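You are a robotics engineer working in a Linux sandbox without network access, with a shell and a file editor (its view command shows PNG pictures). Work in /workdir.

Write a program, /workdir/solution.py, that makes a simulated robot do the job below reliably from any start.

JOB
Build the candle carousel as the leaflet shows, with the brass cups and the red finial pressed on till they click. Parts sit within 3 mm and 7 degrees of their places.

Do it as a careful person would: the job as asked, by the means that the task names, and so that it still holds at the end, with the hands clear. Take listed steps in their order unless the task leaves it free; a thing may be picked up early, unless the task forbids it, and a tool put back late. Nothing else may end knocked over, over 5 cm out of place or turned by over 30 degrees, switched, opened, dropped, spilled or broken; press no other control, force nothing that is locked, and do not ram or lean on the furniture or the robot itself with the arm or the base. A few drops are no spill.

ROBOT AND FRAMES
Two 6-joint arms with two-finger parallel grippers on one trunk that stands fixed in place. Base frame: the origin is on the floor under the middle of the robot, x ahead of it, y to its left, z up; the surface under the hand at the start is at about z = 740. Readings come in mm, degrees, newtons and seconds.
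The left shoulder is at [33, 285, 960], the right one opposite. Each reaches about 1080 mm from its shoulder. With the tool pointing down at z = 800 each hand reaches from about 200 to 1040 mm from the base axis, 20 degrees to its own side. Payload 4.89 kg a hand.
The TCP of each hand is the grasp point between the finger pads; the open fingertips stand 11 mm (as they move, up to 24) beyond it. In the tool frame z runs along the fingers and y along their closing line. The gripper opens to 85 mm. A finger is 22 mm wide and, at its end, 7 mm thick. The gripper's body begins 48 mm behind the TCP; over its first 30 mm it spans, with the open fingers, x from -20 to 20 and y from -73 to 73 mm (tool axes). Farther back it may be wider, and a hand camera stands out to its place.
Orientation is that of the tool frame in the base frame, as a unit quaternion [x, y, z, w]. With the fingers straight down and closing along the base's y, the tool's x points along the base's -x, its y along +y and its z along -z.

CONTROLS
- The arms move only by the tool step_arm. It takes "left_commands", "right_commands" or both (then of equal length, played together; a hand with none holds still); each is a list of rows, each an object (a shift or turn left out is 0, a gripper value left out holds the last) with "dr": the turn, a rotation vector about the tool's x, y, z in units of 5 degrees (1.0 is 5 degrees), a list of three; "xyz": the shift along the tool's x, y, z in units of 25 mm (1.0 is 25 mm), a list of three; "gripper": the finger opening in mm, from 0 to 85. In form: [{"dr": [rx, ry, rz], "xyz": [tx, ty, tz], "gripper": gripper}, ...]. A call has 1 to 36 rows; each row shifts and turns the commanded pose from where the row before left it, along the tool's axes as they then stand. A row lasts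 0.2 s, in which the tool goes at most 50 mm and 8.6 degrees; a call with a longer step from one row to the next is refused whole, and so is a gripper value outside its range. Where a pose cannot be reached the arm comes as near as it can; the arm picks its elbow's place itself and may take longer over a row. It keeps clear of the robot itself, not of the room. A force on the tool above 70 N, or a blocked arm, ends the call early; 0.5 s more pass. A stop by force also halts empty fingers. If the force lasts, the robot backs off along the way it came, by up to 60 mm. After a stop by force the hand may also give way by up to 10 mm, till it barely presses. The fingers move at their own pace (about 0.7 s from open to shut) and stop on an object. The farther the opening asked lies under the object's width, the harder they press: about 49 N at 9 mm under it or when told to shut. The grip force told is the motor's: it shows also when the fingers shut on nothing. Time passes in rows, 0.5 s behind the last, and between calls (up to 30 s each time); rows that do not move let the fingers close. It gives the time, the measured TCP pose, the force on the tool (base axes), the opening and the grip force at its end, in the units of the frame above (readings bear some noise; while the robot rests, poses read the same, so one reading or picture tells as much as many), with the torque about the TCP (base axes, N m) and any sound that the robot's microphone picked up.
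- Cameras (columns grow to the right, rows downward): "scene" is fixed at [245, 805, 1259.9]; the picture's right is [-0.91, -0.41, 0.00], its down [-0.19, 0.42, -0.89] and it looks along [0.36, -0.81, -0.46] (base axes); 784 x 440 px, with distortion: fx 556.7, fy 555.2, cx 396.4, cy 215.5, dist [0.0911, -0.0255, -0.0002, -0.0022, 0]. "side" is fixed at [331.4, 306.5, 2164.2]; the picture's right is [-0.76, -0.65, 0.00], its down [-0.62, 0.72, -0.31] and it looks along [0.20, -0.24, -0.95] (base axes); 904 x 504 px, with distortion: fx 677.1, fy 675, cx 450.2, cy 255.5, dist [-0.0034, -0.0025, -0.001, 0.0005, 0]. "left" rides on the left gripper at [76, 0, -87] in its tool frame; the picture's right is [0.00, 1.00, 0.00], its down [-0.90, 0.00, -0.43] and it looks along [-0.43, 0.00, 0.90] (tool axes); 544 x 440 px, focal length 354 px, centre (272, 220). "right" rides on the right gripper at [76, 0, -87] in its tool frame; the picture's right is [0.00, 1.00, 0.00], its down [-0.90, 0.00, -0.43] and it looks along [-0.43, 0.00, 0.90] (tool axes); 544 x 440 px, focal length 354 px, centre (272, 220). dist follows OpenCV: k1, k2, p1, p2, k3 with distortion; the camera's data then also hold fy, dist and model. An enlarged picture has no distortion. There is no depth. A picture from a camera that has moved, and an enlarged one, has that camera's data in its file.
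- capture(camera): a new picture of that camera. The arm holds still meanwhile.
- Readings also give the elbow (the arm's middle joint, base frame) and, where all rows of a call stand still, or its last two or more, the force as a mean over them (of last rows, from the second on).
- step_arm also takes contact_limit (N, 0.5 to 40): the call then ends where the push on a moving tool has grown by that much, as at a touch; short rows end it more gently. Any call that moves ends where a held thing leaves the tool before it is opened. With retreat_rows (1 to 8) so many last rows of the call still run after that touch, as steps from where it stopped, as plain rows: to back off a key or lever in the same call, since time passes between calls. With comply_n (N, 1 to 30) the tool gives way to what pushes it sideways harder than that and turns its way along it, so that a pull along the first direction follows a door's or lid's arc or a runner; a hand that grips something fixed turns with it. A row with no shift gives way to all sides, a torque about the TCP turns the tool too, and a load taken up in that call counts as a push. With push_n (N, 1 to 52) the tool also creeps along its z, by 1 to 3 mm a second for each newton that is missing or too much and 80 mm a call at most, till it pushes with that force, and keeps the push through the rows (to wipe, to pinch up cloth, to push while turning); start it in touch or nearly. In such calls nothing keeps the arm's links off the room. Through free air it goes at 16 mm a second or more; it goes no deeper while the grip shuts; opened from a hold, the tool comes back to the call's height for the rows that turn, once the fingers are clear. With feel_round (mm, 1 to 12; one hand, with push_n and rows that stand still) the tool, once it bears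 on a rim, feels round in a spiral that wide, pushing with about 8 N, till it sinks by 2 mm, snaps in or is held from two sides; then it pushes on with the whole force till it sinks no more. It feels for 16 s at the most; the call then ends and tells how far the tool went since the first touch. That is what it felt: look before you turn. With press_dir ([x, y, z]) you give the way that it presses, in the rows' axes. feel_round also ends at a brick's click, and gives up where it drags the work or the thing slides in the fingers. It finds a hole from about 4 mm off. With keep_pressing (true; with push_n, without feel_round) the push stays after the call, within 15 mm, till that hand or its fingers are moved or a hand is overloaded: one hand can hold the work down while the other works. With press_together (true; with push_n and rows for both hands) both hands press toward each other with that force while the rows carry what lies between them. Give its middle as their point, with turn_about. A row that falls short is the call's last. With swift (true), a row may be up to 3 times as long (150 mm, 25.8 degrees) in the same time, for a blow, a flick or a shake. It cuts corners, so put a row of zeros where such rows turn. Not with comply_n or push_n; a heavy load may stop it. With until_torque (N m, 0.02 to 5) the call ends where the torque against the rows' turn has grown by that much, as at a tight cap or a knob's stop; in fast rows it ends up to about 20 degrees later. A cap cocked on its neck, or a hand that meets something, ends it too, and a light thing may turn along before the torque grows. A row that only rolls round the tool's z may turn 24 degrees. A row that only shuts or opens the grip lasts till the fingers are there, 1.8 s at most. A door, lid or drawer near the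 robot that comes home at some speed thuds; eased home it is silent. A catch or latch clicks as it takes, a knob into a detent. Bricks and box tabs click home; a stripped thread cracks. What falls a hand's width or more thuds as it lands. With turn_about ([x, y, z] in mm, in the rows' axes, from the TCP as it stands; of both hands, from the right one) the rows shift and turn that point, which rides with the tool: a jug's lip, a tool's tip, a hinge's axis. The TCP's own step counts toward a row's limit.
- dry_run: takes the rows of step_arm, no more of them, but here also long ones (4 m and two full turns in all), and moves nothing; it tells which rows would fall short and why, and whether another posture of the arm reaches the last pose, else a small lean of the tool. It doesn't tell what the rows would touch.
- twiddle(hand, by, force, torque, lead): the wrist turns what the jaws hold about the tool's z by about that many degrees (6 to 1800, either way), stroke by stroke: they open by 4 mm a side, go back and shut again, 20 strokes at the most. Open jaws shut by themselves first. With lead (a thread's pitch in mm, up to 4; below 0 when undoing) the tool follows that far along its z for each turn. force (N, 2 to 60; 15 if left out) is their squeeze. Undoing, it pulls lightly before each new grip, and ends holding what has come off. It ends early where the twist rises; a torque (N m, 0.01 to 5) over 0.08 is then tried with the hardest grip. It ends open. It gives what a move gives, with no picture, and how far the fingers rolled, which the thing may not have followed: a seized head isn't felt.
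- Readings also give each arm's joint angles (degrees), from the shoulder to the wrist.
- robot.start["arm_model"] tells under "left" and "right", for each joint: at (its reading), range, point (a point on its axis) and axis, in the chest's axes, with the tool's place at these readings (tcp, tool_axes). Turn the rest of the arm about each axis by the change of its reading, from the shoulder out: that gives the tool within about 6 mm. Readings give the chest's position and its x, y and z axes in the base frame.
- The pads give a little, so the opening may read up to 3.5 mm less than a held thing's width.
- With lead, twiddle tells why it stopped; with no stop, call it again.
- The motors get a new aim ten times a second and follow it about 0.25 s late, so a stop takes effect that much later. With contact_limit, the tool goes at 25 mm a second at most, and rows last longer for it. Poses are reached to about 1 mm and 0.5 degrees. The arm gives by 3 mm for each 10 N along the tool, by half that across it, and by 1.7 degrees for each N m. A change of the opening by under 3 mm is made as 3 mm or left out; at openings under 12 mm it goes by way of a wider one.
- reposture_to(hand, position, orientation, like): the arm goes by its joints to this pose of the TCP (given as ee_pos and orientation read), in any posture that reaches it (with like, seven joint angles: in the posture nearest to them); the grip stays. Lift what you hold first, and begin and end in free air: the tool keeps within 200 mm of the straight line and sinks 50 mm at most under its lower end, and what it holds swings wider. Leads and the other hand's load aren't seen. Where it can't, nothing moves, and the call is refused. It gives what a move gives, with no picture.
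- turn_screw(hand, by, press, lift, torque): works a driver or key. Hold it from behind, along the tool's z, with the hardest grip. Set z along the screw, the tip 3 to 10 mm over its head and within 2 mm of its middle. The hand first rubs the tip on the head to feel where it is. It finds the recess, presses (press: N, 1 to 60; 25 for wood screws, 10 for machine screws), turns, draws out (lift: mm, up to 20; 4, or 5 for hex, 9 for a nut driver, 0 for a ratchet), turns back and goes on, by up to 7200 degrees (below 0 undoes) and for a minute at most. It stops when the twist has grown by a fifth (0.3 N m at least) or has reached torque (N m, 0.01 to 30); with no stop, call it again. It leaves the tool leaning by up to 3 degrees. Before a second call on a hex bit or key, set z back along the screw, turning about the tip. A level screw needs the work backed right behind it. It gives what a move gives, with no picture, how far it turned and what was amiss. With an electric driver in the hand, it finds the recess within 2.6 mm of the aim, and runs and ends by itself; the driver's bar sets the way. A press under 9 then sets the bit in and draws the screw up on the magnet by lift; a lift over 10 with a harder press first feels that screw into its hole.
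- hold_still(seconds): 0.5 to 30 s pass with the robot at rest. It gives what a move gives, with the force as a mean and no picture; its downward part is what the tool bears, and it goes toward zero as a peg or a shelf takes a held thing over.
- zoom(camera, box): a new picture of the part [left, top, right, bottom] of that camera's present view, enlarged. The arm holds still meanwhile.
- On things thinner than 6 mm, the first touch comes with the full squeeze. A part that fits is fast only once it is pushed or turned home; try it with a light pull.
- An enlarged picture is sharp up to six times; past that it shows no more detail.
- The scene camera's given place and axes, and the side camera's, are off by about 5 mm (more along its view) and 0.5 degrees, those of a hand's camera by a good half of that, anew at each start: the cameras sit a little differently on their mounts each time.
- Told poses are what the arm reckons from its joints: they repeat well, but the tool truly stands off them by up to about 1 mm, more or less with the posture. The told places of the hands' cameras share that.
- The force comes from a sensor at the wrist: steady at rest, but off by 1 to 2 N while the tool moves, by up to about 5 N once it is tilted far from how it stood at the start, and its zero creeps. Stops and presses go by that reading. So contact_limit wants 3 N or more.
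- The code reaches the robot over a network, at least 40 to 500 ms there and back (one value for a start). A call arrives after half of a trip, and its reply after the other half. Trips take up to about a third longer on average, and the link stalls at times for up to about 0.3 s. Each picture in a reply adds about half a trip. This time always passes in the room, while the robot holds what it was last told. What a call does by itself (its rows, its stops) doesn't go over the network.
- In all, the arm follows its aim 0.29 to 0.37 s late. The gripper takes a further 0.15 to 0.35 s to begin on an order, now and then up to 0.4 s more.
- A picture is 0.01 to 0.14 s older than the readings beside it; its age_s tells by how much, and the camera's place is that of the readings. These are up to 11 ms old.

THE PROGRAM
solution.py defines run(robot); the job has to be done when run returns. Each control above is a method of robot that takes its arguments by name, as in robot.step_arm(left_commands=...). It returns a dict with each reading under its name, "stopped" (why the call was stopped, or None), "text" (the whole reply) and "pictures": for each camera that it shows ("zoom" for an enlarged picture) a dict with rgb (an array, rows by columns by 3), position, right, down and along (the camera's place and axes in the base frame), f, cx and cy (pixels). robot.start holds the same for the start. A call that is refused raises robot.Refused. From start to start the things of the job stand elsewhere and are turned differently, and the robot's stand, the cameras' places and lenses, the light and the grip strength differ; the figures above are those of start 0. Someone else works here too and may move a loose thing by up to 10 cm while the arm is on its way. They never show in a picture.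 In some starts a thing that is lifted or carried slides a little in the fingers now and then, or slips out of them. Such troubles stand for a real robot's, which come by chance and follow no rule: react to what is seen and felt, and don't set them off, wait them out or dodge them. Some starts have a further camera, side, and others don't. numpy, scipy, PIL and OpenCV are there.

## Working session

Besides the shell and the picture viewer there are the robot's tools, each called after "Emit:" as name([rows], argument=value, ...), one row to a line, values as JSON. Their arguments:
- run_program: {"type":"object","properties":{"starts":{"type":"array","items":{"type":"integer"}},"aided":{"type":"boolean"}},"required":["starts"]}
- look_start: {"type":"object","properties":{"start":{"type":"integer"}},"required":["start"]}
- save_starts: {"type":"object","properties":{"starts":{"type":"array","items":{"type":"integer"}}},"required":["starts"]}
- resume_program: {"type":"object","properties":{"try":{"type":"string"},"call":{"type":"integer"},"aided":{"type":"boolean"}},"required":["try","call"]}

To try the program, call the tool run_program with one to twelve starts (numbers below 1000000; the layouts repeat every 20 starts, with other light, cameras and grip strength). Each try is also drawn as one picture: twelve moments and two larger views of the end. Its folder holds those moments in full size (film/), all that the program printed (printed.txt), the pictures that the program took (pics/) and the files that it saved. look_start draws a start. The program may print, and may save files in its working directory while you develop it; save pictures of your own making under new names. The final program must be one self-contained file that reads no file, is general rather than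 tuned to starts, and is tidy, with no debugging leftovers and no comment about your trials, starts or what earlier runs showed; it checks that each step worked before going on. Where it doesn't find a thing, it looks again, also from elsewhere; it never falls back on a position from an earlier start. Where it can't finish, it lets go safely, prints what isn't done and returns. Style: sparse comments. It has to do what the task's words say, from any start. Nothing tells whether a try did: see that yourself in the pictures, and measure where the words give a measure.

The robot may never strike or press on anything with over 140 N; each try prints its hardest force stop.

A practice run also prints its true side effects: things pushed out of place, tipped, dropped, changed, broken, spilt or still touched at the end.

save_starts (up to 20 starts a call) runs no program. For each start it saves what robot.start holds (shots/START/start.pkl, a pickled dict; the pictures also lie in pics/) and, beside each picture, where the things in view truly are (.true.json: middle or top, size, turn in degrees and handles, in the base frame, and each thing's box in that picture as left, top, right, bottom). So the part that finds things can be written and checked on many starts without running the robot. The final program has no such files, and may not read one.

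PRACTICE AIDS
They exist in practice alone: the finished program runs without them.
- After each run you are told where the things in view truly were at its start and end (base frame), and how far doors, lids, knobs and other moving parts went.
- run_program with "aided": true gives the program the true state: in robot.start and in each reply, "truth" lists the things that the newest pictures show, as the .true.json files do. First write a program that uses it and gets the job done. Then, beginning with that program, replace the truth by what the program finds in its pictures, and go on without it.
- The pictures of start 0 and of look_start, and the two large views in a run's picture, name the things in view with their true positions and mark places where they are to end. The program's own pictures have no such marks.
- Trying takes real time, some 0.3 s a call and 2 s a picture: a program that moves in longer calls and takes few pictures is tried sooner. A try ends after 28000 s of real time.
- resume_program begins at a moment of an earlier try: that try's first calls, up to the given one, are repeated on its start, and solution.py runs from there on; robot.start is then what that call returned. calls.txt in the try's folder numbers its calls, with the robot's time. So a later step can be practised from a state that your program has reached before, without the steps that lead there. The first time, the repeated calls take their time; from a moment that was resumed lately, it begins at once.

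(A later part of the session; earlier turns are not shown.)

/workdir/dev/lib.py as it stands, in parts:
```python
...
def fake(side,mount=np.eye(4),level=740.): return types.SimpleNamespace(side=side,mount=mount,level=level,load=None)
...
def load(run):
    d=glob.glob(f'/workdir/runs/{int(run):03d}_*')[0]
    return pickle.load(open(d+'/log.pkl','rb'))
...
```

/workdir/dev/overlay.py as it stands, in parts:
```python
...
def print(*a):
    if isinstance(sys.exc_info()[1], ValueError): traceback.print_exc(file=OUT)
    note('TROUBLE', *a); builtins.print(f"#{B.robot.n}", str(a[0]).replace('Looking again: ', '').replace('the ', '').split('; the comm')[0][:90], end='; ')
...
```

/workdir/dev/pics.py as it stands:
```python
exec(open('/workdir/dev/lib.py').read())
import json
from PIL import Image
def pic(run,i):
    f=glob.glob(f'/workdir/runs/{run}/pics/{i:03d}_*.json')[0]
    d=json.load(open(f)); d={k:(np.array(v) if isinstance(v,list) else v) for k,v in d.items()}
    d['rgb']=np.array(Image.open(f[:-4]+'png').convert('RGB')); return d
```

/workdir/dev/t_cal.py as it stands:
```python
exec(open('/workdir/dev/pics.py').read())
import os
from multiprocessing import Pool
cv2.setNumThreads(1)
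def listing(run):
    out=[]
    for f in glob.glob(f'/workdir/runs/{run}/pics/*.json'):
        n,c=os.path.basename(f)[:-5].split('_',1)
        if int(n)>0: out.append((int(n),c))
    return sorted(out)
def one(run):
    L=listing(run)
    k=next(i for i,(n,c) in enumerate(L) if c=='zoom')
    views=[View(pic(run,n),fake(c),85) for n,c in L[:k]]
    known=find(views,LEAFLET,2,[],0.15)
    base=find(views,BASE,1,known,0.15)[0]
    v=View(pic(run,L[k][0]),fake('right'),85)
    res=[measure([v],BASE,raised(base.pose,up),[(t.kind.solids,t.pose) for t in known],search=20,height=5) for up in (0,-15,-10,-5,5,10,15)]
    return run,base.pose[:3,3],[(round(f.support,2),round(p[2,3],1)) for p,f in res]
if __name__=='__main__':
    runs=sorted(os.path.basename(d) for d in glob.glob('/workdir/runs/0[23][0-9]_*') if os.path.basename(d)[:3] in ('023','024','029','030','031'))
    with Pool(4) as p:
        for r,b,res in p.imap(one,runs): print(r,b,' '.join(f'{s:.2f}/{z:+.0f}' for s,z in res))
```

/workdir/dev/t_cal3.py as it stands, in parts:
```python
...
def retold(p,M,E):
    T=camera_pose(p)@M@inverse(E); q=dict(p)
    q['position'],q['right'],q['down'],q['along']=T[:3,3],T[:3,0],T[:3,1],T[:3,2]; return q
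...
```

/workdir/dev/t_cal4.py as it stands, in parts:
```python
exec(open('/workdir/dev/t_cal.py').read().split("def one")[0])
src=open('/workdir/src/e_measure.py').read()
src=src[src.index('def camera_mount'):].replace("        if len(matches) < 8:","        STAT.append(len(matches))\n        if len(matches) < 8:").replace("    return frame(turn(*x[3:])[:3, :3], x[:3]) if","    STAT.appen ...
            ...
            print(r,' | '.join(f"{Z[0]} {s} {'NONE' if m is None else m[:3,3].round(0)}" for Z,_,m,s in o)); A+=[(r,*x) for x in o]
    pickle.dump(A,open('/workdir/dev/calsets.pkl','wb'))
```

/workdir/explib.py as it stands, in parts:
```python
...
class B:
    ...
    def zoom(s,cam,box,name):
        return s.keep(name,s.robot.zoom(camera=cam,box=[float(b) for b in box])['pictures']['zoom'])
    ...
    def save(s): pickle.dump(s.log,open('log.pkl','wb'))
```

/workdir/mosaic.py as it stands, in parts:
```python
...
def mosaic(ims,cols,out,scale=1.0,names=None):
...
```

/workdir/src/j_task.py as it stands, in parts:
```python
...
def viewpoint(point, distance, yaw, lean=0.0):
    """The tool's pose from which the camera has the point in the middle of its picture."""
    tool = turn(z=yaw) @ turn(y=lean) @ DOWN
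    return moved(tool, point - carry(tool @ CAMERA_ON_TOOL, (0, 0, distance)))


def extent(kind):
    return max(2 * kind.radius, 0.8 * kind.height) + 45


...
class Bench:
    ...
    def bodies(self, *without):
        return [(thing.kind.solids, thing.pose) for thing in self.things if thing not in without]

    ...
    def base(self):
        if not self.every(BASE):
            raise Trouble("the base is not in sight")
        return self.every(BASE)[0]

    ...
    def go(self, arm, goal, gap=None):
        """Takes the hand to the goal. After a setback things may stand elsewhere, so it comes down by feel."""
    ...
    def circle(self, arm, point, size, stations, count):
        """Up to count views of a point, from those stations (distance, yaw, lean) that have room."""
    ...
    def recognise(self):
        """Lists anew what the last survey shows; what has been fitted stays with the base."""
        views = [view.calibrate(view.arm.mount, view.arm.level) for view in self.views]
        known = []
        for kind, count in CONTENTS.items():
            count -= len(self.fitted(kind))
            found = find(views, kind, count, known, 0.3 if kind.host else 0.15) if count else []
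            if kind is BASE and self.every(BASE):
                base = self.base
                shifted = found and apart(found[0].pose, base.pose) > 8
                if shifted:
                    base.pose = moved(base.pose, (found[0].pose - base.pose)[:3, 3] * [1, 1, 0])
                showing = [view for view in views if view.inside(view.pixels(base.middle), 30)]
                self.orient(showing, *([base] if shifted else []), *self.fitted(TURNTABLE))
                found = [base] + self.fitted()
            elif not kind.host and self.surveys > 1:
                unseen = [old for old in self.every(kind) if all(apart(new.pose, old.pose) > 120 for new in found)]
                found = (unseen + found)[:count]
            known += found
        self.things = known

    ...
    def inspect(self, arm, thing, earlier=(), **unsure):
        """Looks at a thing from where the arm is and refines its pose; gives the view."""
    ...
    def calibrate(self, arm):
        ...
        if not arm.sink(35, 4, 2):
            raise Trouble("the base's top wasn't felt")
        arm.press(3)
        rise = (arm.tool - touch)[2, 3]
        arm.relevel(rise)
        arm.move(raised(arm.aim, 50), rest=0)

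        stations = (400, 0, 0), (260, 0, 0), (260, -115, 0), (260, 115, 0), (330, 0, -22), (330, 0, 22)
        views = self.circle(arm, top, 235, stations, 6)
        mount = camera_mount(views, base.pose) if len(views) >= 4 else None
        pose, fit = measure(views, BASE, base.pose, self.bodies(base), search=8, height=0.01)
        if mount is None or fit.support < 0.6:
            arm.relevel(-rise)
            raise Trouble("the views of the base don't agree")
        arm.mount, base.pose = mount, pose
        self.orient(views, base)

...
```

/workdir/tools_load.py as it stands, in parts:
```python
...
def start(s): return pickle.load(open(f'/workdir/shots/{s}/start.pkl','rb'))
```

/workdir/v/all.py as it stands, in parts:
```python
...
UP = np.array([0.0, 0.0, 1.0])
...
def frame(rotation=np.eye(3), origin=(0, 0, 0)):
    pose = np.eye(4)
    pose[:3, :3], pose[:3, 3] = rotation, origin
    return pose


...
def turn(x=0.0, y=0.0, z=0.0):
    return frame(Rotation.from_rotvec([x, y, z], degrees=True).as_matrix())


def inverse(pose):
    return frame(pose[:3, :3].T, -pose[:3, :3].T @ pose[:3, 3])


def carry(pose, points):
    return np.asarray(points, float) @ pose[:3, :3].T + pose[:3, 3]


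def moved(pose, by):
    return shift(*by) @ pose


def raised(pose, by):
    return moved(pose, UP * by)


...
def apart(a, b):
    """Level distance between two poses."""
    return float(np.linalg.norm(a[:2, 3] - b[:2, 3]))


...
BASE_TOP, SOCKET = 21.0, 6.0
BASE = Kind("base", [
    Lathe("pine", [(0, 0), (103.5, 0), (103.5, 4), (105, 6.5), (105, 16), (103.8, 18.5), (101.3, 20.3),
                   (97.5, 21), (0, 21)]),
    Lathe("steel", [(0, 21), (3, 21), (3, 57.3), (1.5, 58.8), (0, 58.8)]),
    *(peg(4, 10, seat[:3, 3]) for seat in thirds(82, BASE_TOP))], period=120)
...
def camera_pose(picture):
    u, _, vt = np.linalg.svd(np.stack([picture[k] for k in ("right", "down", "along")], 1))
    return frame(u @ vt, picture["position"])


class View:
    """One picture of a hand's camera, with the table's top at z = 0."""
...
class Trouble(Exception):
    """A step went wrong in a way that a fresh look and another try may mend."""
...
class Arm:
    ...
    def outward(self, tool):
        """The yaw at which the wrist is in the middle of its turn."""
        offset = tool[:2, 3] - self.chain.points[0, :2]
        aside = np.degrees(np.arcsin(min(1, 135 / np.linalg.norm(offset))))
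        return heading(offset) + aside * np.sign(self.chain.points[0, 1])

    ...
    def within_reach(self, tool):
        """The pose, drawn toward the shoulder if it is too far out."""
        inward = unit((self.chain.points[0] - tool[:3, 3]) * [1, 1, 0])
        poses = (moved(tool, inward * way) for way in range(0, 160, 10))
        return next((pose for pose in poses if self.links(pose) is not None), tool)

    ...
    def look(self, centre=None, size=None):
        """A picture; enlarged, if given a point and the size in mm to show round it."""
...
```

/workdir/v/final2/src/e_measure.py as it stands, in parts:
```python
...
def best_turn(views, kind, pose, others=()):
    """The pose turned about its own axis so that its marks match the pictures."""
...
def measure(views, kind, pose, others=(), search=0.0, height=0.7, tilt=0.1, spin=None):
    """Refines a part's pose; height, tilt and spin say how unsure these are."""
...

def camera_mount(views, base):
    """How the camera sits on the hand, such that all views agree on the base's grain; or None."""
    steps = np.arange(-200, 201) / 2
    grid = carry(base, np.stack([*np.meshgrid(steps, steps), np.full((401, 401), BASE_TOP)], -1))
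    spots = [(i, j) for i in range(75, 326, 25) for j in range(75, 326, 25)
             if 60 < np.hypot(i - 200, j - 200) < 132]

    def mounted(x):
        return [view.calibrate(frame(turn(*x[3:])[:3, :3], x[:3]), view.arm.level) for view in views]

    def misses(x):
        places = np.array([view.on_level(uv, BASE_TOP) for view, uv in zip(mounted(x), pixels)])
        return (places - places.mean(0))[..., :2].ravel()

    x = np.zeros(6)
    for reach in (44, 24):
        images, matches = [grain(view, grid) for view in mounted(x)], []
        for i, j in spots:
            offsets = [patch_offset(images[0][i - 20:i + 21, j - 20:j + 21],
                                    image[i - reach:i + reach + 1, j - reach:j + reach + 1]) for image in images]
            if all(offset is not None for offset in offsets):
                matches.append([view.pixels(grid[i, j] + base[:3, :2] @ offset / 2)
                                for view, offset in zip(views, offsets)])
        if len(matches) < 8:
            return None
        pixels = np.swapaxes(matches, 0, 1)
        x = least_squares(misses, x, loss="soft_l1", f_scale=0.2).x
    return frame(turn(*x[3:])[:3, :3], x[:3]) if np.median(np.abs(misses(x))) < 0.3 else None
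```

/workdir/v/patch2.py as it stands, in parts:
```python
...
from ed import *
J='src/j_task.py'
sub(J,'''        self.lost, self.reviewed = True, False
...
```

```bash
cd /workdir; cat > dev/t_cal5.py <<'EOF'
exec(open('/workdir/dev/t_cal.py').read().split("def one")[0])
src=open('/workdir/src/e_measure.py').read()
src=src[src.index('def camera_mount'):].replace("        x = least_squares(misses","        x = least_squares(misses").replace("    return frame(turn(*x[3:])[:3, :3], x[:3]) if","    print(x.round(2),len(matches),np.median(np.abs(misses(x))).round(2),np.median(misses(x).reshape(len(views),-1,2),1).round(1).tolist())\n    return frame(turn(*x[3:])[:3, :3], x[:3]) if")
exec(src)
A=pickle.load(open('/workdir/dev/calsets.pkl','rb'))
for run,Z,pose,m,s in A:
    if len(s)==3 and s[2]>0.2:
        print(run,Z[0])
        for level in (739,740,741):
            camera_mount([View(pic(run,n),fake('r',level=level),85) for n in Z[1:]],pose)
EOF
python3 dev/t_cal5.py; sed -n 1,30p src/f_arm.py >/dev/null; grep -n "def move" -A32 src/f_arm.py
```

```text
023_start200 26
[-2.57 -0.92  2.55 -0.03 -0.03 -0.39] 63 0.27 [[-0.1, -0.0], [0.1, -0.3], [0.1, 0.4], [-0.2, -0.0], [0.9, 0.5], [-0.8, -0.5]]
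[-2.56 -0.5   1.86 -0.04 -0.04 -0.27] 63 0.23 [[-0.1, -0.0], [0.1, -0.3], [0.1, 0.4], [-0.2, -0.0], [0.5, 0.3], [-0.5, -0.3]]
[-2.54 -0.05  1.21 -0.04 -0.04 -0.11] 63 0.13 [[-0.0, -0.0], [0.2, -0.3], [0.1, 0.3], [-0.3, -0.0], [0.1, 0.0], [-0.1, -0.0]]
029_start7050 23
[-1.42  2.16  2.42  0.14 -0.19 -1.66] 33 0.29 [[-0.6, -0.1], [-0.0, -0.2], [-0.3, 0.3], [-0.2, -0.3], [1.0, 0.2], [0.2, 0.1]]
[-1.26  2.29  1.5   0.07 -0.22 -1.62] 33 0.26 [[-0.4, -0.1], [-0.0, -0.2], [-0.2, 0.3], [-0.2, -0.3], [0.7, 0.0], [0.2, 0.1]]
[-1.19  2.57  0.64  0.03 -0.24 -1.59] 32 0.23 [[-0.2, 0.0], [0.0, -0.1], [-0.2, 0.3], [-0.2, -0.3], [0.5, -0.1], [0.1, 0.1]]
029_start7050 84
[-1.63  2.74  8.04  0.25 -0.17 -0.48] 53 0.28 [[-0.6, -0.2], [-0.3, 0.1], [-0.1, 0.0], [0.1, -0.0], [0.9, 0.2], [0.2, -0.1]]
[-1.57  2.85  5.59  0.18 -0.18 -0.56] 57 0.25 [[-0.5, -0.0], [-0.3, 0.1], [-0.1, 0.0], [0.1, -0.0], [0.5, 0.1], [0.3, -0.1]]
[-1.57  3.15  2.72  0.13 -0.19 -0.39] 58 0.23 [[-0.3, 0.0], [-0.3, 0.2], [-0.1, 0.0], [0.1, 0.0], [0.3, -0.1], [0.3, -0.1]]
029_start8071 26
[-1.18 -0.37  3.69  0.26  0.01  0.23] 61 0.26 [[0.0, -0.3], [0.1, -0.1], [-0.1, -0.4], [0.1, -0.3], [1.2, 0.5], [-1.4, 0.6]]
[-1.34  0.04  2.37  0.25  0.04  0.02] 61 0.23 [[0.1, -0.2], [0.2, -0.1], [-0.0, -0.3], [0.1, -0.3], [0.9, 0.3], [-1.3, 0.7]]
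[-1.49  0.49  1.4   0.24  0.07 -0.14] 62 0.22 [[0.1, -0.1], [0.3, -0.0], [0.0, -0.4], [0.1, -0.2], [0.7, 0.0], [-1.2, 0.7]]
031_start15218 25
[ 1.7   0.42  0.19 -0.1   0.12 -0.08] 37 0.39 [[-0.6, -0.3], [-0.8, -0.2], [-0.3, 0.2], [-0.0, -0.2], [0.7, 0.5], [1.1, -0.0]]
[ 1.53  1.26 -2.95 -0.02  0.15 -0.06] 43 0.32 [[-0.6, -0.3], [-0.7, -0.2], [-0.3, 0.2], [-0.0, -0.1], [0.4, 0.3], [1.2, 0.0]]
[ 1.47  1.78 -5.18 -0.02  0.16  0.12] 57 0.25 [[-0.5, -0.2], [-0.6, -0.2], [-0.3, 0.2], [-0.1, -0.1], [0.1, 0.2], [1.3, 0.0]]
179:    def move(self, *waypoints, gap=None, pace=40.0, rest=2):
180-        poses = []
181-        for start, goal in zip((self.aim, *waypoints), waypoints):
182-            if np.abs(goal - start).max() > 1e-3:
183-                poses += self.leg(start, goal, pace) + [goal]
184-        stopped = self.follow(poses + [waypoints[-1]] * max(rest, not poses), gap)
185-        if stopped:
186-            raise Blocked(stopped)
187-        if np.linalg.norm((self.tool - self.aim)[:3, 3]) > 6:
188-            self.aim = self.tool
189-            raise Trouble(f"the {self.side} arm did not get there")
190-        if rest:
191-            self.aim, = self.between(self.aim, self.tool, [0.3])
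192-
193-    def feel(self, goal, limit, pace):
194-        """Goes straight to the goal, pace mm a row; tells whether it was stopped on the way."""
195-        start = self.aim
196-        stopped = self.follow(self.leg(start, goal, pace, eased=False), contact_limit=limit)
197-        if stopped:
198-            way = unit((goal - start)[:3, 3])
199-            self.aim = moved(start, way * (way @ (self.aim - start)[:3, 3]))
200-        return bool(stopped)
201-
202-    def sink(self, depth, limit, pace):
203-        return self.feel(raised(self.aim, -depth), limit, pace)
204-
205-    def press(self, force):
206-        """Pushes down in steps, yielding sideways, till the force or a snap comes; then eases off."""
207-        for _ in range(14):
208-            push = self.force
209-            if self.snapped or push[2] > force:
210-                break
211-            goal = moved(self.aim, [*(0.1 * push[:2]), -min(4, 0.4 * (force - push[2]) + 0.5)])
```

```bash
cd /workdir; cat > dev/t_11134.py <<'EOF'
exec(open('/workdir/dev/t_cal.py').read().split("def one")[0])
run='030_start11134'
calls=[l.split() for l in open(f'/workdir/runs/{run}/calls.txt')]
shots=[(int(c[0]),c[1]) for c in calls if c[3] in ('zoom','capture')]
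L=listing(run); print(len(shots),len(L))
sel=[(n,t,i) for (n,t),(i,c) in zip(shots,L) if 300<=n<=500 and c=='zoom']
print([(n,i) for n,t,i in sel])
pickle.dump(sel,open('/workdir/dev/sel.pkl','wb'))
want=[s for s in sel if 318<=s[0]<=340 or s[0] in (360,364,366,373,377,381,386,392,394,396,418,426,429,430,431,435,442,444,446,448)]
mosaic([pic(run,i)['rgb'] for n,t,i in want][:30],6,'/workdir/tmp_11134.png',0.5,[f'{n} {t}s' for n,t,i in want])
EOF
python3 dev/t_11134.py
```

```text
180 180
[(304, 342), (306, 344), (308, 346), (312, 350), (315, 354), (316, 355), (317, 356), (319, 358), (330, 369), (334, 373), (336, 376), (338, 378), (360, 402), (364, 406), (366, 408), (373, 416), (377, 420), (381, 424), (386, 429), (392, 436), (394, 438), (396, 440), (400, 444), (404, 448), (408, 453), (413, 458), (418, 463), (422, 467), (426, 471), (429, 474), (430, 475), (431, 476), (435, 481), (442, 488), (444, 490), (446, 492), (448, 494), (450, 497), (452, 499), (456, 503), (461, 508), (463, 510), (465, 512), (467, 515), (469, 517), (473, 521), (476, 524), (477, 525), (478, 526), (480, 528), (487, 535), (489, 537), (491, 539), (493, 541), (496, 545), (498, 547)]
```

View /workdir/tmp_11134.png

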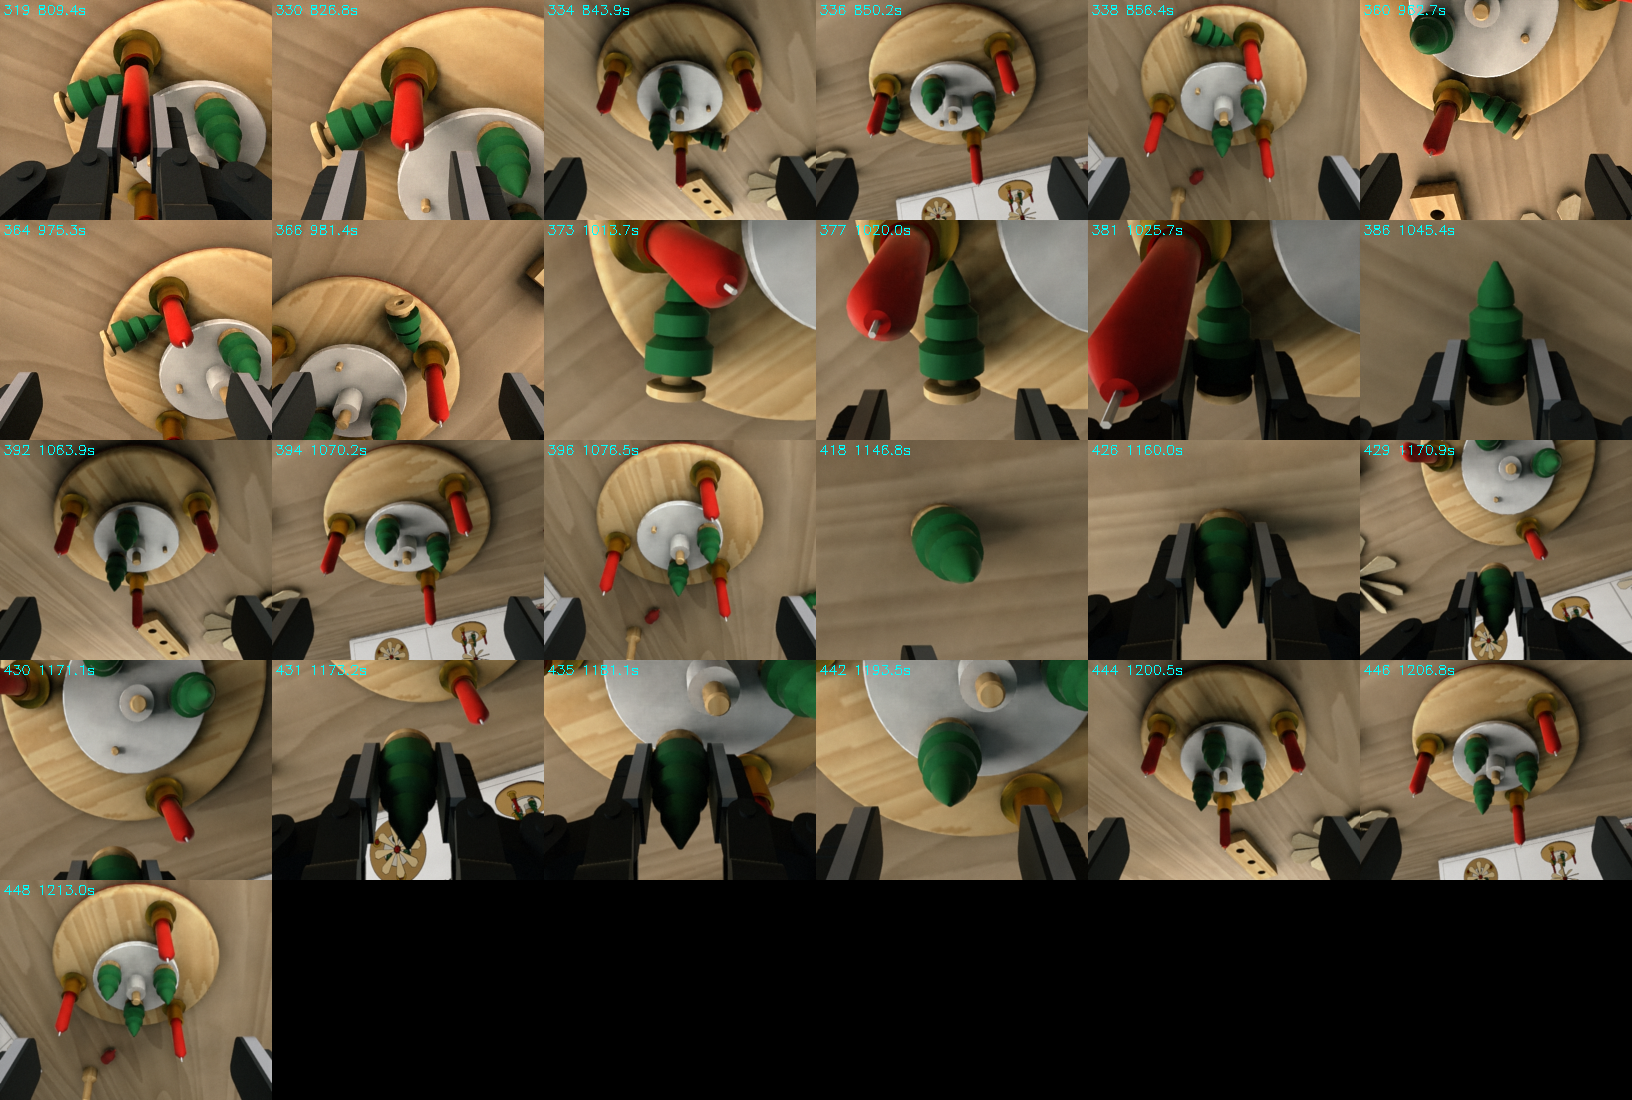

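```bash
cd /workdir; cat > dev/t_11134.py <<'EOF'
exec(open('/workdir/dev/t_cal.py').read().split("def one")[0])
run='030_start11134'
calls=[l.split() for l in open(f'/workdir/runs/{run}/calls.txt')]
shots=[(int(c[0]),c[1]) for c in calls if c[3] in ('zoom','capture')]
L=listing(run)
sel=[(n,t,i) for (n,t),(i,c) in zip(shots,L) if 150<=n<=319 and c=='zoom']
print(len(sel))
mosaic([pic(run,i)['rgb'] for n,t,i in sel],9,'/workdir/tmp_11134.png',0.36,[f'{n} {t}s' for n,t,i in sel])
EOF
python3 dev/t_11134.py
```

```text
48
```

View /workdir/tmp_11134.png

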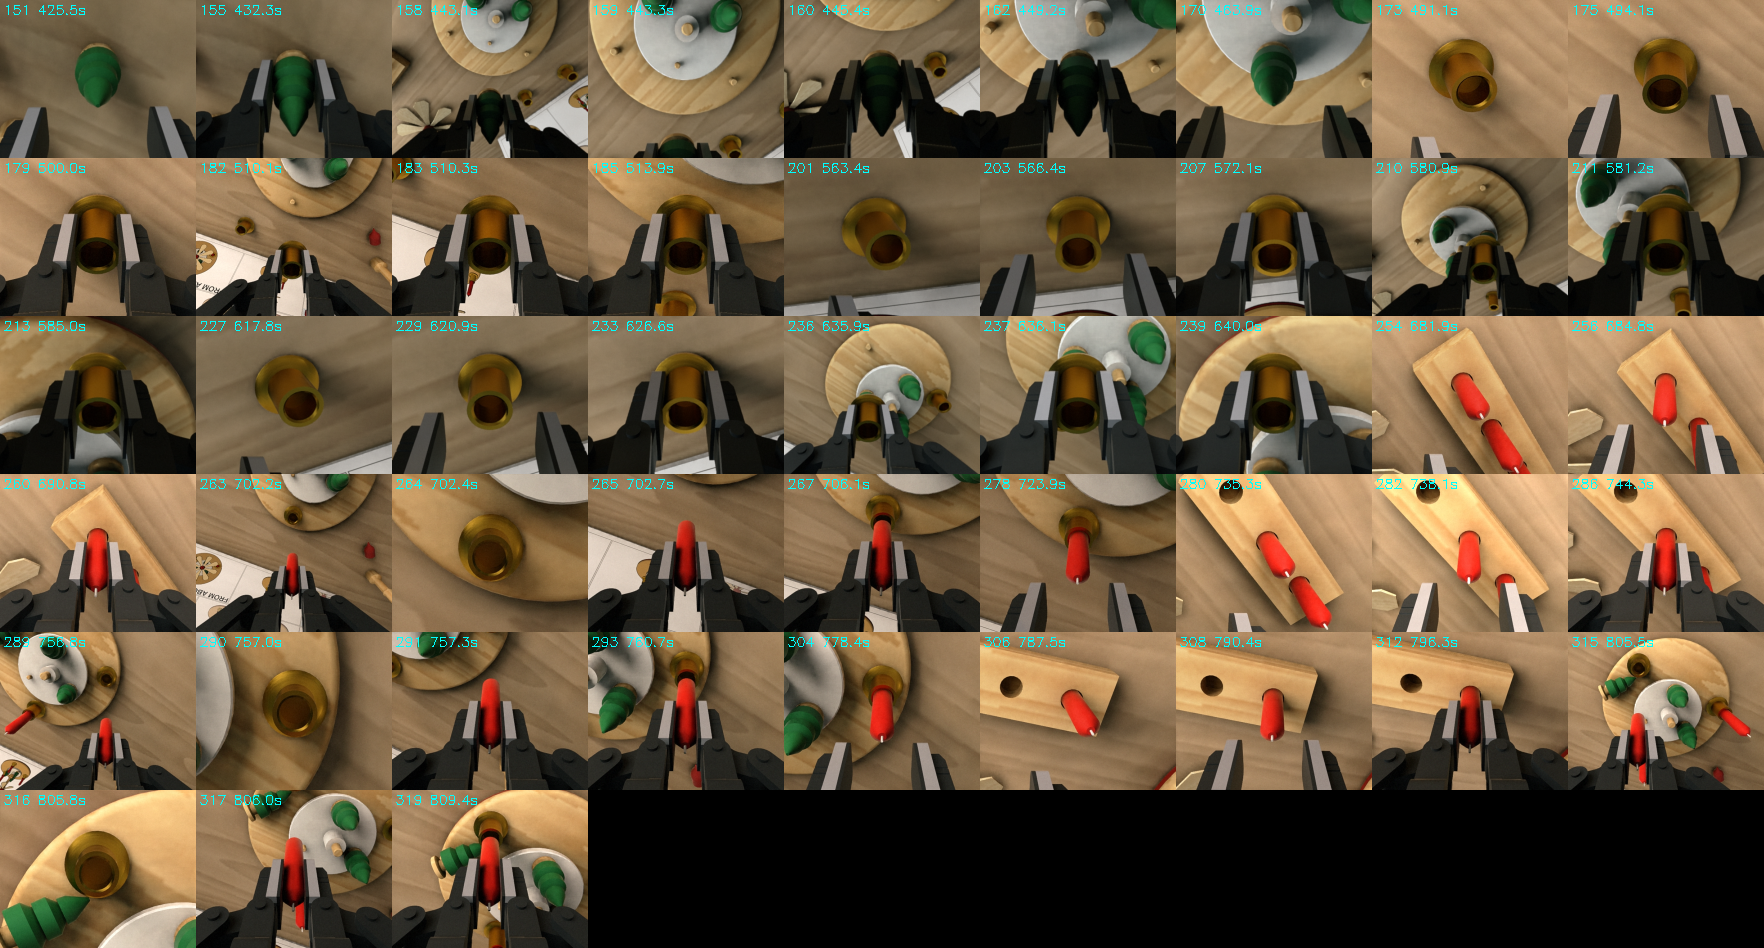

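```bash
cd /workdir; python3 - <<'EOF'
from PIL import Image
ims=[Image.open(f'runs/030_start11134/film/{n}.png').convert('RGB') for n in ('06_552s','07_686s')]
W,H=ims[0].size; print(W,H)
out=Image.new('RGB',(1200,500))
for k,i in enumerate(ims):
    box=(int(W*0.45),int(H*0.38),int(W*0.63),int(H*0.38)+int(W*0.15))
    out.paste(i.crop(box).resize((600,500),Image.LANCZOS),(600*k,0))
out.save('tmp_11134.png')
EOF
sed -n 236,254p runs/030_start11134/calls.txt | tr '\n' '|'; sed -n 205,218p src/f_arm.py; sed -n 95,178p src/f_arm.py
```

```text
640 400
236 635.9 s zoom|237 636.1 s zoom|238 639.9 s step_arm|239 640.0 s zoom|240 643.6 s step_arm|241 645.2 s step_arm|242 646.8 s step_arm|243 647.9 s step_arm|244 649.5 s step_arm|245 651.0 s step_arm|246 652.6 s step_arm|247 654.2 s step_arm|248 655.7 s step_arm|249 657.5 s step_arm|250 659.8 s step_arm|251 674.4 s step_arm|252 675.4 s step_arm|253 681.9 s step_arm|254 681.9 s zoom|    def press(self, force):
        """Pushes down in steps, yielding sideways, till the force or a snap comes; then eases off."""
        for _ in range(14):
            push = self.force
            if self.snapped or push[2] > force:
                break
            goal = moved(self.aim, [*(0.1 * push[:2]), -min(4, 0.4 * (force - push[2]) + 0.5)])
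            if self.follow([goal] * 4):
                break
        self.follow(self.leg(self.aim, raised(self.aim, (self.tool - self.aim)[2, 3]), 6))

    def grip(self, gap):
        self.send([{**STILL, "gripper": float(np.clip(gap, 0, 85))}, STILL, STILL])

                     self.reading("ee_pos") + self.bias)

    @property
    def gap(self):
        return float(np.clip(self.reading("finger_gap"), 0, 85))

    @property
    def emptied(self):
        return self.gap < self.width - 5

    @property
    def force(self):
        return np.array(self.reply.get(f"{self.side}_mean force", self.reading("force")))

    def outward(self, tool):
        """The yaw at which the wrist is in the middle of its turn."""
        offset = tool[:2, 3] - self.chain.points[0, :2]
        aside = np.degrees(np.arcsin(min(1, 135 / np.linalg.norm(offset))))
        return heading(offset) + aside * np.sign(self.chain.points[0, 1])

    def twist(self, tool):
        return abs(wrap(lean_and_yaw(tool)[1] - self.outward(tool)))

    def between(self, start, goal, fractions):
        """Poses on the straight way, turning the way round that the wrist can."""
        ends = []
        for tool in (start, goal):
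            lean, yaw = lean_and_yaw(tool)
            ends.append(np.r_[tool[:3, 3], lean, self.outward(tool) + wrap(yaw - self.outward(tool))])
        a, b = ends
        return [spun(pointing(v[:3], v[6]), *v[3:6]) for v in a + np.outer(fractions, b - a)]

    def leg(self, start, goal, pace=40.0, eased=True):
        poses = [start] + self.between(start, goal, np.arange(1, 5) / 4)
        swing = sum(np.linalg.norm(rotation_vector(a.T @ b)) for a, b in zip(poses, poses[1:]))
        length = max(np.linalg.norm((goal - start)[:3, 3]) / pace, swing / 7.5)
        count = max(1, int(np.ceil(length * (1.5 if eased else 1))))
        s = np.arange(1, count + 1) / count
        return self.between(start, goal, s * s * (3 - 2 * s) if eased else s)

    def links(self, tool):
        """Points along the forearm and the wrist at this pose, or None if it is out of reach."""
        start, q = self.home
        for pose in self.between(start, tool, (0.35, 0.7, 1)):
            q = self.chain.solve(pose, q)
            if q is None:
                return None
        joints = self.chain.forward(q)[1][2:]
        if joints[1:, 0].min() < NEAREST_WRIST or joints[:, 1].min() < RIGHTMOST_WRIST:
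            return None
        elbow, first, second, _ = joints
        return np.r_[np.linspace(elbow, first, 14), np.linspace(first, second, 5),
                     np.linspace(second, carry(tool, (0, 0, -245)), 4)]

    def within_reach(self, tool):
        """The pose, drawn toward the shoulder if it is too far out."""
        inward = unit((self.chain.points[0] - tool[:3, 3]) * [1, 1, 0])
        poses = (moved(tool, inward * way) for way in range(0, 160, 10))
        return next((pose for pose in poses if self.links(pose) is not None), tool)

    def send(self, rows, **options):
        self.reply = self.robot.step_arm(**{f"{self.side}_commands": rows}, **options)
        self.snapped |= "snap" in self.reply.get("heard", "")
        return self.reply["stopped"]

    def rows(self, poses):
        steps = [inverse(a) @ b for a, b in zip([self.aim] + poses, poses)]
        return [{"xyz": (step[:3, 3] / 25).tolist(), "dr": (rotation_vector(step) / 5).tolist()}
                for step in steps]

    def follow(self, poses, gap=None, **options):
        """Runs through the poses; gives why it was stopped, or None."""
        for first in range(0, len(poses), 36):
            rows = self.rows(poses[first:first + 36])
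            if gap is not None:
                rows[0]["gripper"] = float(gap)
            stopped = self.send(rows, **options)
            self.aim = self.tool if stopped else poses[first:first + 36][-1]
            if self.load and (self.emptied or "left the tool" in (stopped or "")):
                raise Trouble(f"the {self.load.kind.name} has slipped out")
            if stopped:
                return stopped
        return None
```

View /workdir/tmp_11134.png

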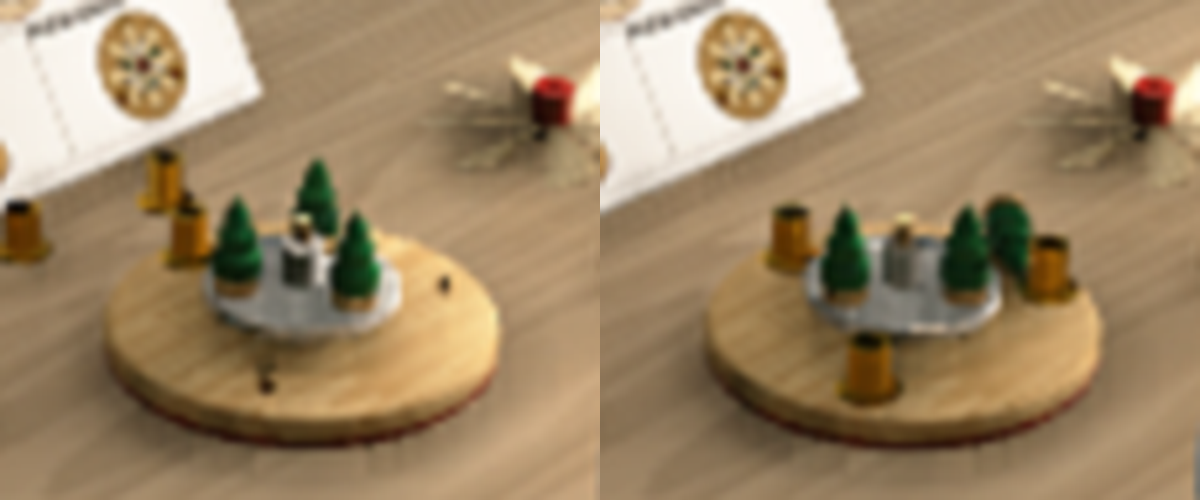

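```bash
cd /workdir; cmp solution.py v/final2/solution.py && echo backup ok; cat > solution.py <<'EOF'
def run(robot):
    print({k: robot.start[k] for k in robot.start if k.endswith(("ee_pos", "_force", "gap")) or k in ("heard", "time_s")})
    robot.zoom(camera="scene", box=[330, 150, 480, 260])
EOF
```

```text
backup ok
```

Emit:
resume_program(try="030_start11134", call=247)

```text
start 11134: the program ran to its end; ended at 654 s after 1 calls; force stops 0; side effects: carousel cup0 is still touched; picture: runs/032_start11134/film.png
truly, at the start (base frame, mm): carousel base middle [595.0, 70.0, 769.0], turned -90.0 degrees; steel bearing middle [807.0, 369.0, 746.0], turned 32.0 degrees; white turntable middle [404.0, 312.0, 762.0], turned -178.0 degrees; wooden fir tree middle [600.0, 317.0, 767.0], turned -158.0 degrees; wooden fir tree middle [540.0, 246.0, 767.0], turned -71.0 degrees; wooden fir tree middle [649.0, 324.0, 767.0], turned -86.0 degrees; turned column middle [729.0, 303.0, 817.0], turned 107.0 degrees; fan wheel middle [655.0, -229.0, 757.0], turned -87.0 degrees; small red candle middle [505.0, -136.0, 781.0], turned 90.0 degrees; small red candle middle [505.0, -181.0, 781.0], turned 90.0 degrees; small red candle middle [504.0, -226.0, 781.0], turned 90.0 degrees; red finial middle [674.0, 248.0, 751.0], turned 45.0 degrees; brass candle cup middle [761.0, 4.0, 755.0], turned -176.0 degrees; brass candle cup middle [409.0, -9.0, 755.0], turned 50.0 degrees; brass candle cup middle [776.0, 104.0, 755.0], turned 164.0 degrees; candle block middle [505.0, -181.0, 751.0], turned 90.0 degrees
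truly, at the end (base frame, mm): carousel base middle [594.0, 70.0, 769.0], turned -90.0 degrees; steel bearing middle [594.0, 71.0, 767.0], turned 4.0 degrees; white turntable middle [594.0, 70.0, 795.0], turned 166.0 degrees; wooden fir tree middle [560.0, 60.0, 808.0], turned -157.0 degrees; wooden fir tree middle [603.0, 105.0, 808.0], turned -15.0 degrees; wooden fir tree middle [570.0, 13.0, 788.0], turned 15.0 degrees; turned column middle [729.0, 303.0, 817.0], turned 107.0 degrees; fan wheel middle [655.0, -229.0, 757.0], turned -87.0 degrees; small red candle middle [505.0, -136.0, 781.0], turned 90.0 degrees; small red candle middle [505.0, -181.0, 781.0], turned 90.0 degrees; small red candle middle [504.0, -226.0, 781.0], turned 90.0 degrees; red finial middle [674.0, 248.0, 751.0], turned 45.0 degrees; brass candle cup middle [553.0, -1.0, 776.0], turned -124.0 degrees; brass candle cup middle [676.0, 71.0, 776.0], turned 36.0 degrees; brass candle cup middle [553.0, 141.0, 776.0], turned 129.0 degrees; candle block middle [505.0, -181.0, 751.0], turned 90.0 degrees
{'time_s': 654.2, 'left_ee_pos': [552.8, -1.0, 789.3], 'left_force': [-2.7, 2.7, 31.0], 'left_finger_gap': 20.3, 'left_finger_force': 48.1, 'right_ee_pos': [380.0, -480.3, 1098.6], 'right_force': [1.1, 1.1, 0.0], 'right_finger_gap': 36.5, 'right_finger_force': 0.1, 'heard': 'snap'}
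```

Emit:
resume_program(try="030_start11134", call=246)

```text
start 11134: the program ran to its end; ended at 653 s after 1 calls; force stops 0; side effects: carousel cup0 is still touched; picture: runs/033_start11134/film.png
truly, at the start (base frame, mm): carousel base middle [595.0, 70.0, 769.0], turned -90.0 degrees; steel bearing middle [807.0, 369.0, 746.0], turned 32.0 degrees; white turntable middle [404.0, 312.0, 762.0], turned -178.0 degrees; wooden fir tree middle [600.0, 317.0, 767.0], turned -158.0 degrees; wooden fir tree middle [540.0, 246.0, 767.0], turned -71.0 degrees; wooden fir tree middle [649.0, 324.0, 767.0], turned -86.0 degrees; turned column middle [729.0, 303.0, 817.0], turned 107.0 degrees; fan wheel middle [655.0, -229.0, 757.0], turned -87.0 degrees; small red candle middle [505.0, -136.0, 781.0], turned 90.0 degrees; small red candle middle [505.0, -181.0, 781.0], turned 90.0 degrees; small red candle middle [504.0, -226.0, 781.0], turned 90.0 degrees; red finial middle [674.0, 248.0, 751.0], turned 45.0 degrees; brass candle cup middle [761.0, 4.0, 755.0], turned -176.0 degrees; brass candle cup middle [409.0, -9.0, 755.0], turned 50.0 degrees; brass candle cup middle [776.0, 104.0, 755.0], turned 164.0 degrees; candle block middle [505.0, -181.0, 751.0], turned 90.0 degrees
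truly, at the end (base frame, mm): carousel base middle [594.0, 70.0, 769.0], turned -90.0 degrees; steel bearing middle [594.0, 71.0, 767.0], turned 3.0 degrees; white turntable middle [594.0, 70.0, 795.0], turned 150.0 degrees; wooden fir tree middle [558.0, 70.0, 808.0], turned -173.0 degrees; wooden fir tree middle [611.0, 102.0, 809.0], turned -32.0 degrees; wooden fir tree middle [612.0, 39.0, 808.0], turned -161.0 degrees; turned column middle [729.0, 303.0, 817.0], turned 107.0 degrees; fan wheel middle [655.0, -229.0, 757.0], turned -87.0 degrees; small red candle middle [505.0, -136.0, 781.0], turned 90.0 degrees; small red candle middle [505.0, -181.0, 781.0], turned 90.0 degrees; small red candle middle [504.0, -226.0, 781.0], turned 90.0 degrees; red finial middle [674.0, 248.0, 751.0], turned 45.0 degrees; brass candle cup middle [554.0, -1.0, 777.0], turned -124.0 degrees; brass candle cup middle [676.0, 71.0, 776.0], turned 36.0 degrees; brass candle cup middle [553.0, 141.0, 776.0], turned 129.0 degrees; candle block middle [505.0, -181.0, 751.0], turned 90.0 degrees
{'time_s': 652.6, 'left_ee_pos': [553.1, -1.0, 791.4], 'left_force': [-3.8, 2.6, 24.0], 'left_finger_gap': 20.3, 'left_finger_force': 48.1, 'right_ee_pos': [380.0, -480.3, 1098.6], 'right_force': [1.3, 1.2, -0.2], 'right_finger_gap': 36.5, 'right_finger_force': 0.1}
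```

```bash
cd /workdir; python3 - <<'EOF'
def sub(f,a,b):
    s=open(f).read(); assert s.count(a)==1,(f,a,s.count(a)); open(f,'w').write(s.replace(a,b))
sub('src/j_task.py','''        base = self.base
        ahead = arm.outward(base.pose)
        self.go(arm, arm.within_reach(viewpoint(carry(base.pose, UP * BASE_TOP), 300, ahead)), 85)
        self.inspect(arm, base, search=20, height=5)
        base.pose = raised(base.pose, -base.pose[2, 3])
        top = carry(base.pose, UP * BASE_TOP)
''','''        base, aside = self.base, (0, 20, -20)[self.setbacks % 3]
        ahead = arm.outward(base.pose)
        self.go(arm, arm.within_reach(viewpoint(carry(base.pose, UP * BASE_TOP), 300, ahead + aside)), 85)
        view = arm.look(base.middle, extent(BASE))
        pose, fit = max((measure([view], BASE, raised(base.pose, up), self.bodies(base), search=20, height=5)
                         for up in range(-20, 21, 5)), key=lambda option: option[1].support)
        if fit.support < 0.6:
            raise Trouble("the base is not where it was")
        base.pose = raised(pose, -pose[2, 3])
        top = carry(base.pose, UP * BASE_TOP)
''')
sub('src/j_task.py','''        views = self.circle(arm, top, 235, stations, 6)
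''','''        views = self.circle(arm, top, 235, np.add(stations, (0, aside, 0)), 6)
''')
sub('src/e_measure.py','for reach in (44, 24):','for reach in (64, 26):')
sub('src/e_measure.py','np.median(np.abs(misses(x))) < 0.3','np.median(np.abs(misses(x))) < 0.6')
EOF
cat > dev/t_cal6.py <<'EOF'
exec(open('/workdir/dev/t_cal3.py').read().split("def one")[0])
A=[a for a in pickle.load(open('/workdir/dev/calsets.pkl','rb')) if (a[0],a[1][0]) not in (('029_start5008',25),('029_start7050',23),('031_start14197',24))]
def first(v,start): return max((measure([v],BASE,raised(start,up),[],search=20,height=5) for up in range(-20,21,5)),key=lambda t:t[1].support)
def one(k):
    run,Z,pose,m0,_=A[k]; rng=np.random.default_rng(k)
    P=[pic(run,i) for i in Z[1:]]; F=pic(run,Z[0])
    views=[View(p,fake('r'),85) for p in P]
    t=time.time(); M=camera_mount(views,pose); t=time.time()-t
    if M is None: return (run,Z[0],None)
    true,_=measure(views,BASE.core,pose,[],search=8,height=0.01); true=best_turn(views,BASE,true)
    same=np.linalg.norm((M-m0)[:3,3]) if m0 is not None else 0
    res=[]
    for trial in range(6):
        e=rng.normal(size=6)*[3.6,3.6,6,.4,.4,.4]
        E=frame(turn(*e[3:])[:3,:3],e[:3])
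        v=View(retold(F,M,E),fake('r'),85)
        p,fit=first(v,moved(true,rng.normal(size=3)*[4,4,3])); p=raised(p,-p[2,3])
        a=rng.uniform(0,7); far=first(v,moved(true,rng.uniform(35,100)*np.array([np.cos(a),np.sin(a),0])))
        vs=[View(retold(q,M,E),fake('r'),85) for q in P]
        m=camera_mount(vs,p); f2=measure(vs,BASE,p,[],search=8,height=0.01)[1]
        res.append((fit.support,far[1].support if apart(far[0],true)>15 else 0,99 if m is None else np.linalg.norm((m-E)[:3,3]),f2.support,*e[:3]))
    return run,Z[0],(same,t,np.array(res))
if __name__=='__main__':
    with Pool(2) as p: R=p.map(one,range(len(A)))
    print('no mount:',[(r,z) for r,z,x in R if x is None]); X=[x for r,z,x in R if x is not None]
    print('sets',len(X),'change of mount vs old: max',max(x[0] for x in X),'time',max(x[1] for x in X))
    T=np.concatenate([x[2] for x in X]); print(len(T),'first look min',np.sort(T[:,0])[:5],'wrong lock max',np.sort(T[:,1])[-5:])
    print('mount err median',np.median(T[:,2])); print(T[(T[:,2]>0.8)|(T[:,3]<0.65)])
EOF
time python3 dev/t_cal6.py
```

```text
Traceback (most recent call last):
  File "/workdir/dev/t_cal6.py", line 1, in <module>
    exec(open('/workdir/dev/t_cal3.py').read().split("def one")[0])
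    ~~~~^^^^^^^^^^^^^^^^^^^^^^^^^^^^^^^^^^^^^^^^^^^^^^^^^^^^^^^^^^^
  File "<string>", line 1
    exec(open('/workdir/dev/t_cal.py').read().split("
                                                    ^
SyntaxError: unterminated string literal (detected at line 1)

real	0m0.071s
user	0m0.050s
sys	0m0.016s
```

```bash
cd /workdir; python3 - <<'EOF'
s=open('dev/t_cal6.py').read().split('\n',1)[1]
head='''exec(open('/workdir/dev/t_cal.py').read().split("def one")[0])
def retold(p,M,E):
    T=camera_pose(p)@M@inverse(E); q=dict(p)
    q['position'],q['right'],q['down'],q['along']=T[:3,3],T[:3,0],T[:3,1],T[:3,2]; return q
'''
open('dev/t_cal6.py','w').write(head+s)
EOF
time python3 dev/t_cal6.py
```

```text
no mount: []
sets 37 change of mount vs old: max 0.1506850317618584 time 0.986757755279541
222 first look min [0.51 0.81 0.81 0.81 0.82] wrong lock max [0.28 0.28 0.28 0.29 0.3 ]
mount err median 0.12519667691873887
[[  0.89   0.17   0.41   0.4   -6.26  -4.81  -8.17]
 [  0.88   0.14  99.     0.12   6.58 -11.08   5.75]
 [  0.9    0.16   0.41   0.44  -1.29   4.33   8.38]
 [  0.9    0.16   1.34   0.39   0.46  -2.3   -6.53]
 [  0.81   0.16   0.35   0.4   -4.38   0.15  12.82]
 [  0.9    0.19   1.32   0.4   -8.6    2.33   9.58]
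 [  0.88   0.13   1.71   0.39  -1.53  -0.37  -2.9 ]
 [  0.89   0.16   0.16   0.42  -3.81   4.66  -3.03]
 [  0.89   0.14   0.11   0.57   1.29   5.44 -10.72]
 [  0.88   0.18   0.58   0.4    2.3   -6.1   -9.43]
 [  0.89   0.12   0.07   0.58  -2.95   0.01  -0.88]
 [  0.88   0.13   0.66   0.5    3.65   1.86  -0.98]
 [  0.89   0.18  23.49   0.23  -7.76  -9.61  -0.4 ]
 [  0.92   0.13  99.     0.15  -6.93 -10.87   6.93]
 [  0.89   0.18  99.     0.15  -1.73   9.15   0.99]
 [  0.9    0.19   0.95   0.77  -5.04   1.5   10.25]]
real	4m11.842s
user	7m31.430s
sys	0m5.348s
```

```bash
cd /workdir; sed -i 's/for reach in (64, 26):/for reach in (64, 40, 26):/' src/e_measure.py
python3 - <<'EOF'
def sub(f,a,b):
    s=open(f).read(); assert s.count(a)==1,(f,a,s.count(a)); open(f,'w').write(s.replace(a,b))
sub('src/j_task.py','measure(views, BASE, base.pose, self.bodies(base), search=8, height=0.01)','measure(views, BASE, base.pose, self.bodies(base), search=20, height=0.01)')
sub('dev/t_cal6.py',"f2=measure(vs,BASE,p,[],search=8,height=0.01)[1]","f2=measure(vs,BASE,p,[],search=20,height=0.01)[1]")
sub('dev/t_cal6.py',"far=first(v,moved(true,rng.uniform(35,100)*np.array([np.cos(a),np.sin(a),0])))","rng.uniform(35,100)")
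sub('dev/t_cal6.py',"far[1].support if apart(far[0],true)>15 else 0","k")
sub('dev/t_cal6.py',"f2.support,*e[:3]))","f2.support,*e,apart(p,true)))")
sub('dev/t_cal6.py',"true,_=measure(views,BASE.core,pose,[],search=8,height=0.01)","true,_=measure(views,BASE.core,pose,[],search=20,height=0.01)")
EOF
time python3 dev/t_cal6.py
```

```text
no mount: []
sets 37 change of mount vs old: max 0.13635527251134139 time 1.5166409015655518
222 first look min [0.52 0.8  0.81 0.81 0.82] wrong lock max [36. 36. 36. 36. 36.]
mount err median 0.1304070099086081
[[  0.9   20.     0.28   0.43  -1.29   4.33   8.38   0.13   0.17  -0.2    4.43]
 [  0.89  20.     1.13   0.39   0.46  -2.3   -6.53  -0.48  -0.34   0.24   5.26]
 [  0.81  20.     0.39   0.39  -4.38   0.15  12.82  -1.02  -0.56  -0.29   9.27]
 [  0.9   20.     0.83   0.4   -8.6    2.33   9.58   0.17  -0.29  -0.25   8.64]
 [  0.88  20.     1.69   0.39  -1.53  -0.37  -2.9    0.41  -0.7   -0.29   7.29]
 [  0.89  20.     0.27   0.42  -3.81   4.66  -3.03  -0.65   0.18   0.73   3.45]
 [  0.89  21.     0.11   0.56   1.29   5.44 -10.72   0.67  -0.02  -0.32   4.53]
 [  0.87  21.     0.66   0.48   2.3   -6.1   -9.43   0.62   0.39   0.87  14.81]
 [  0.9   21.     0.04   0.62  -2.95   0.01  -0.88   0.36   0.05   0.63   3.63]
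 [  0.88  21.     0.64   0.49   3.65   1.86  -0.98   0.16  -0.27   0.1    2.96]
 [  0.92  26.    99.     0.15  -6.93 -10.87   6.93   0.63   0.53  -0.17  10.62]
 [  0.89  30.    99.     0.09  -1.73   9.15   0.99  -0.51  -0.63  -0.34  12.16]
 [  0.9   34.     1.01   0.77  -5.04   1.5   10.25  -0.57  -0.13   0.33  10.88]]
real	5m39.684s
user	10m14.100s
sys	0m9.663s
```

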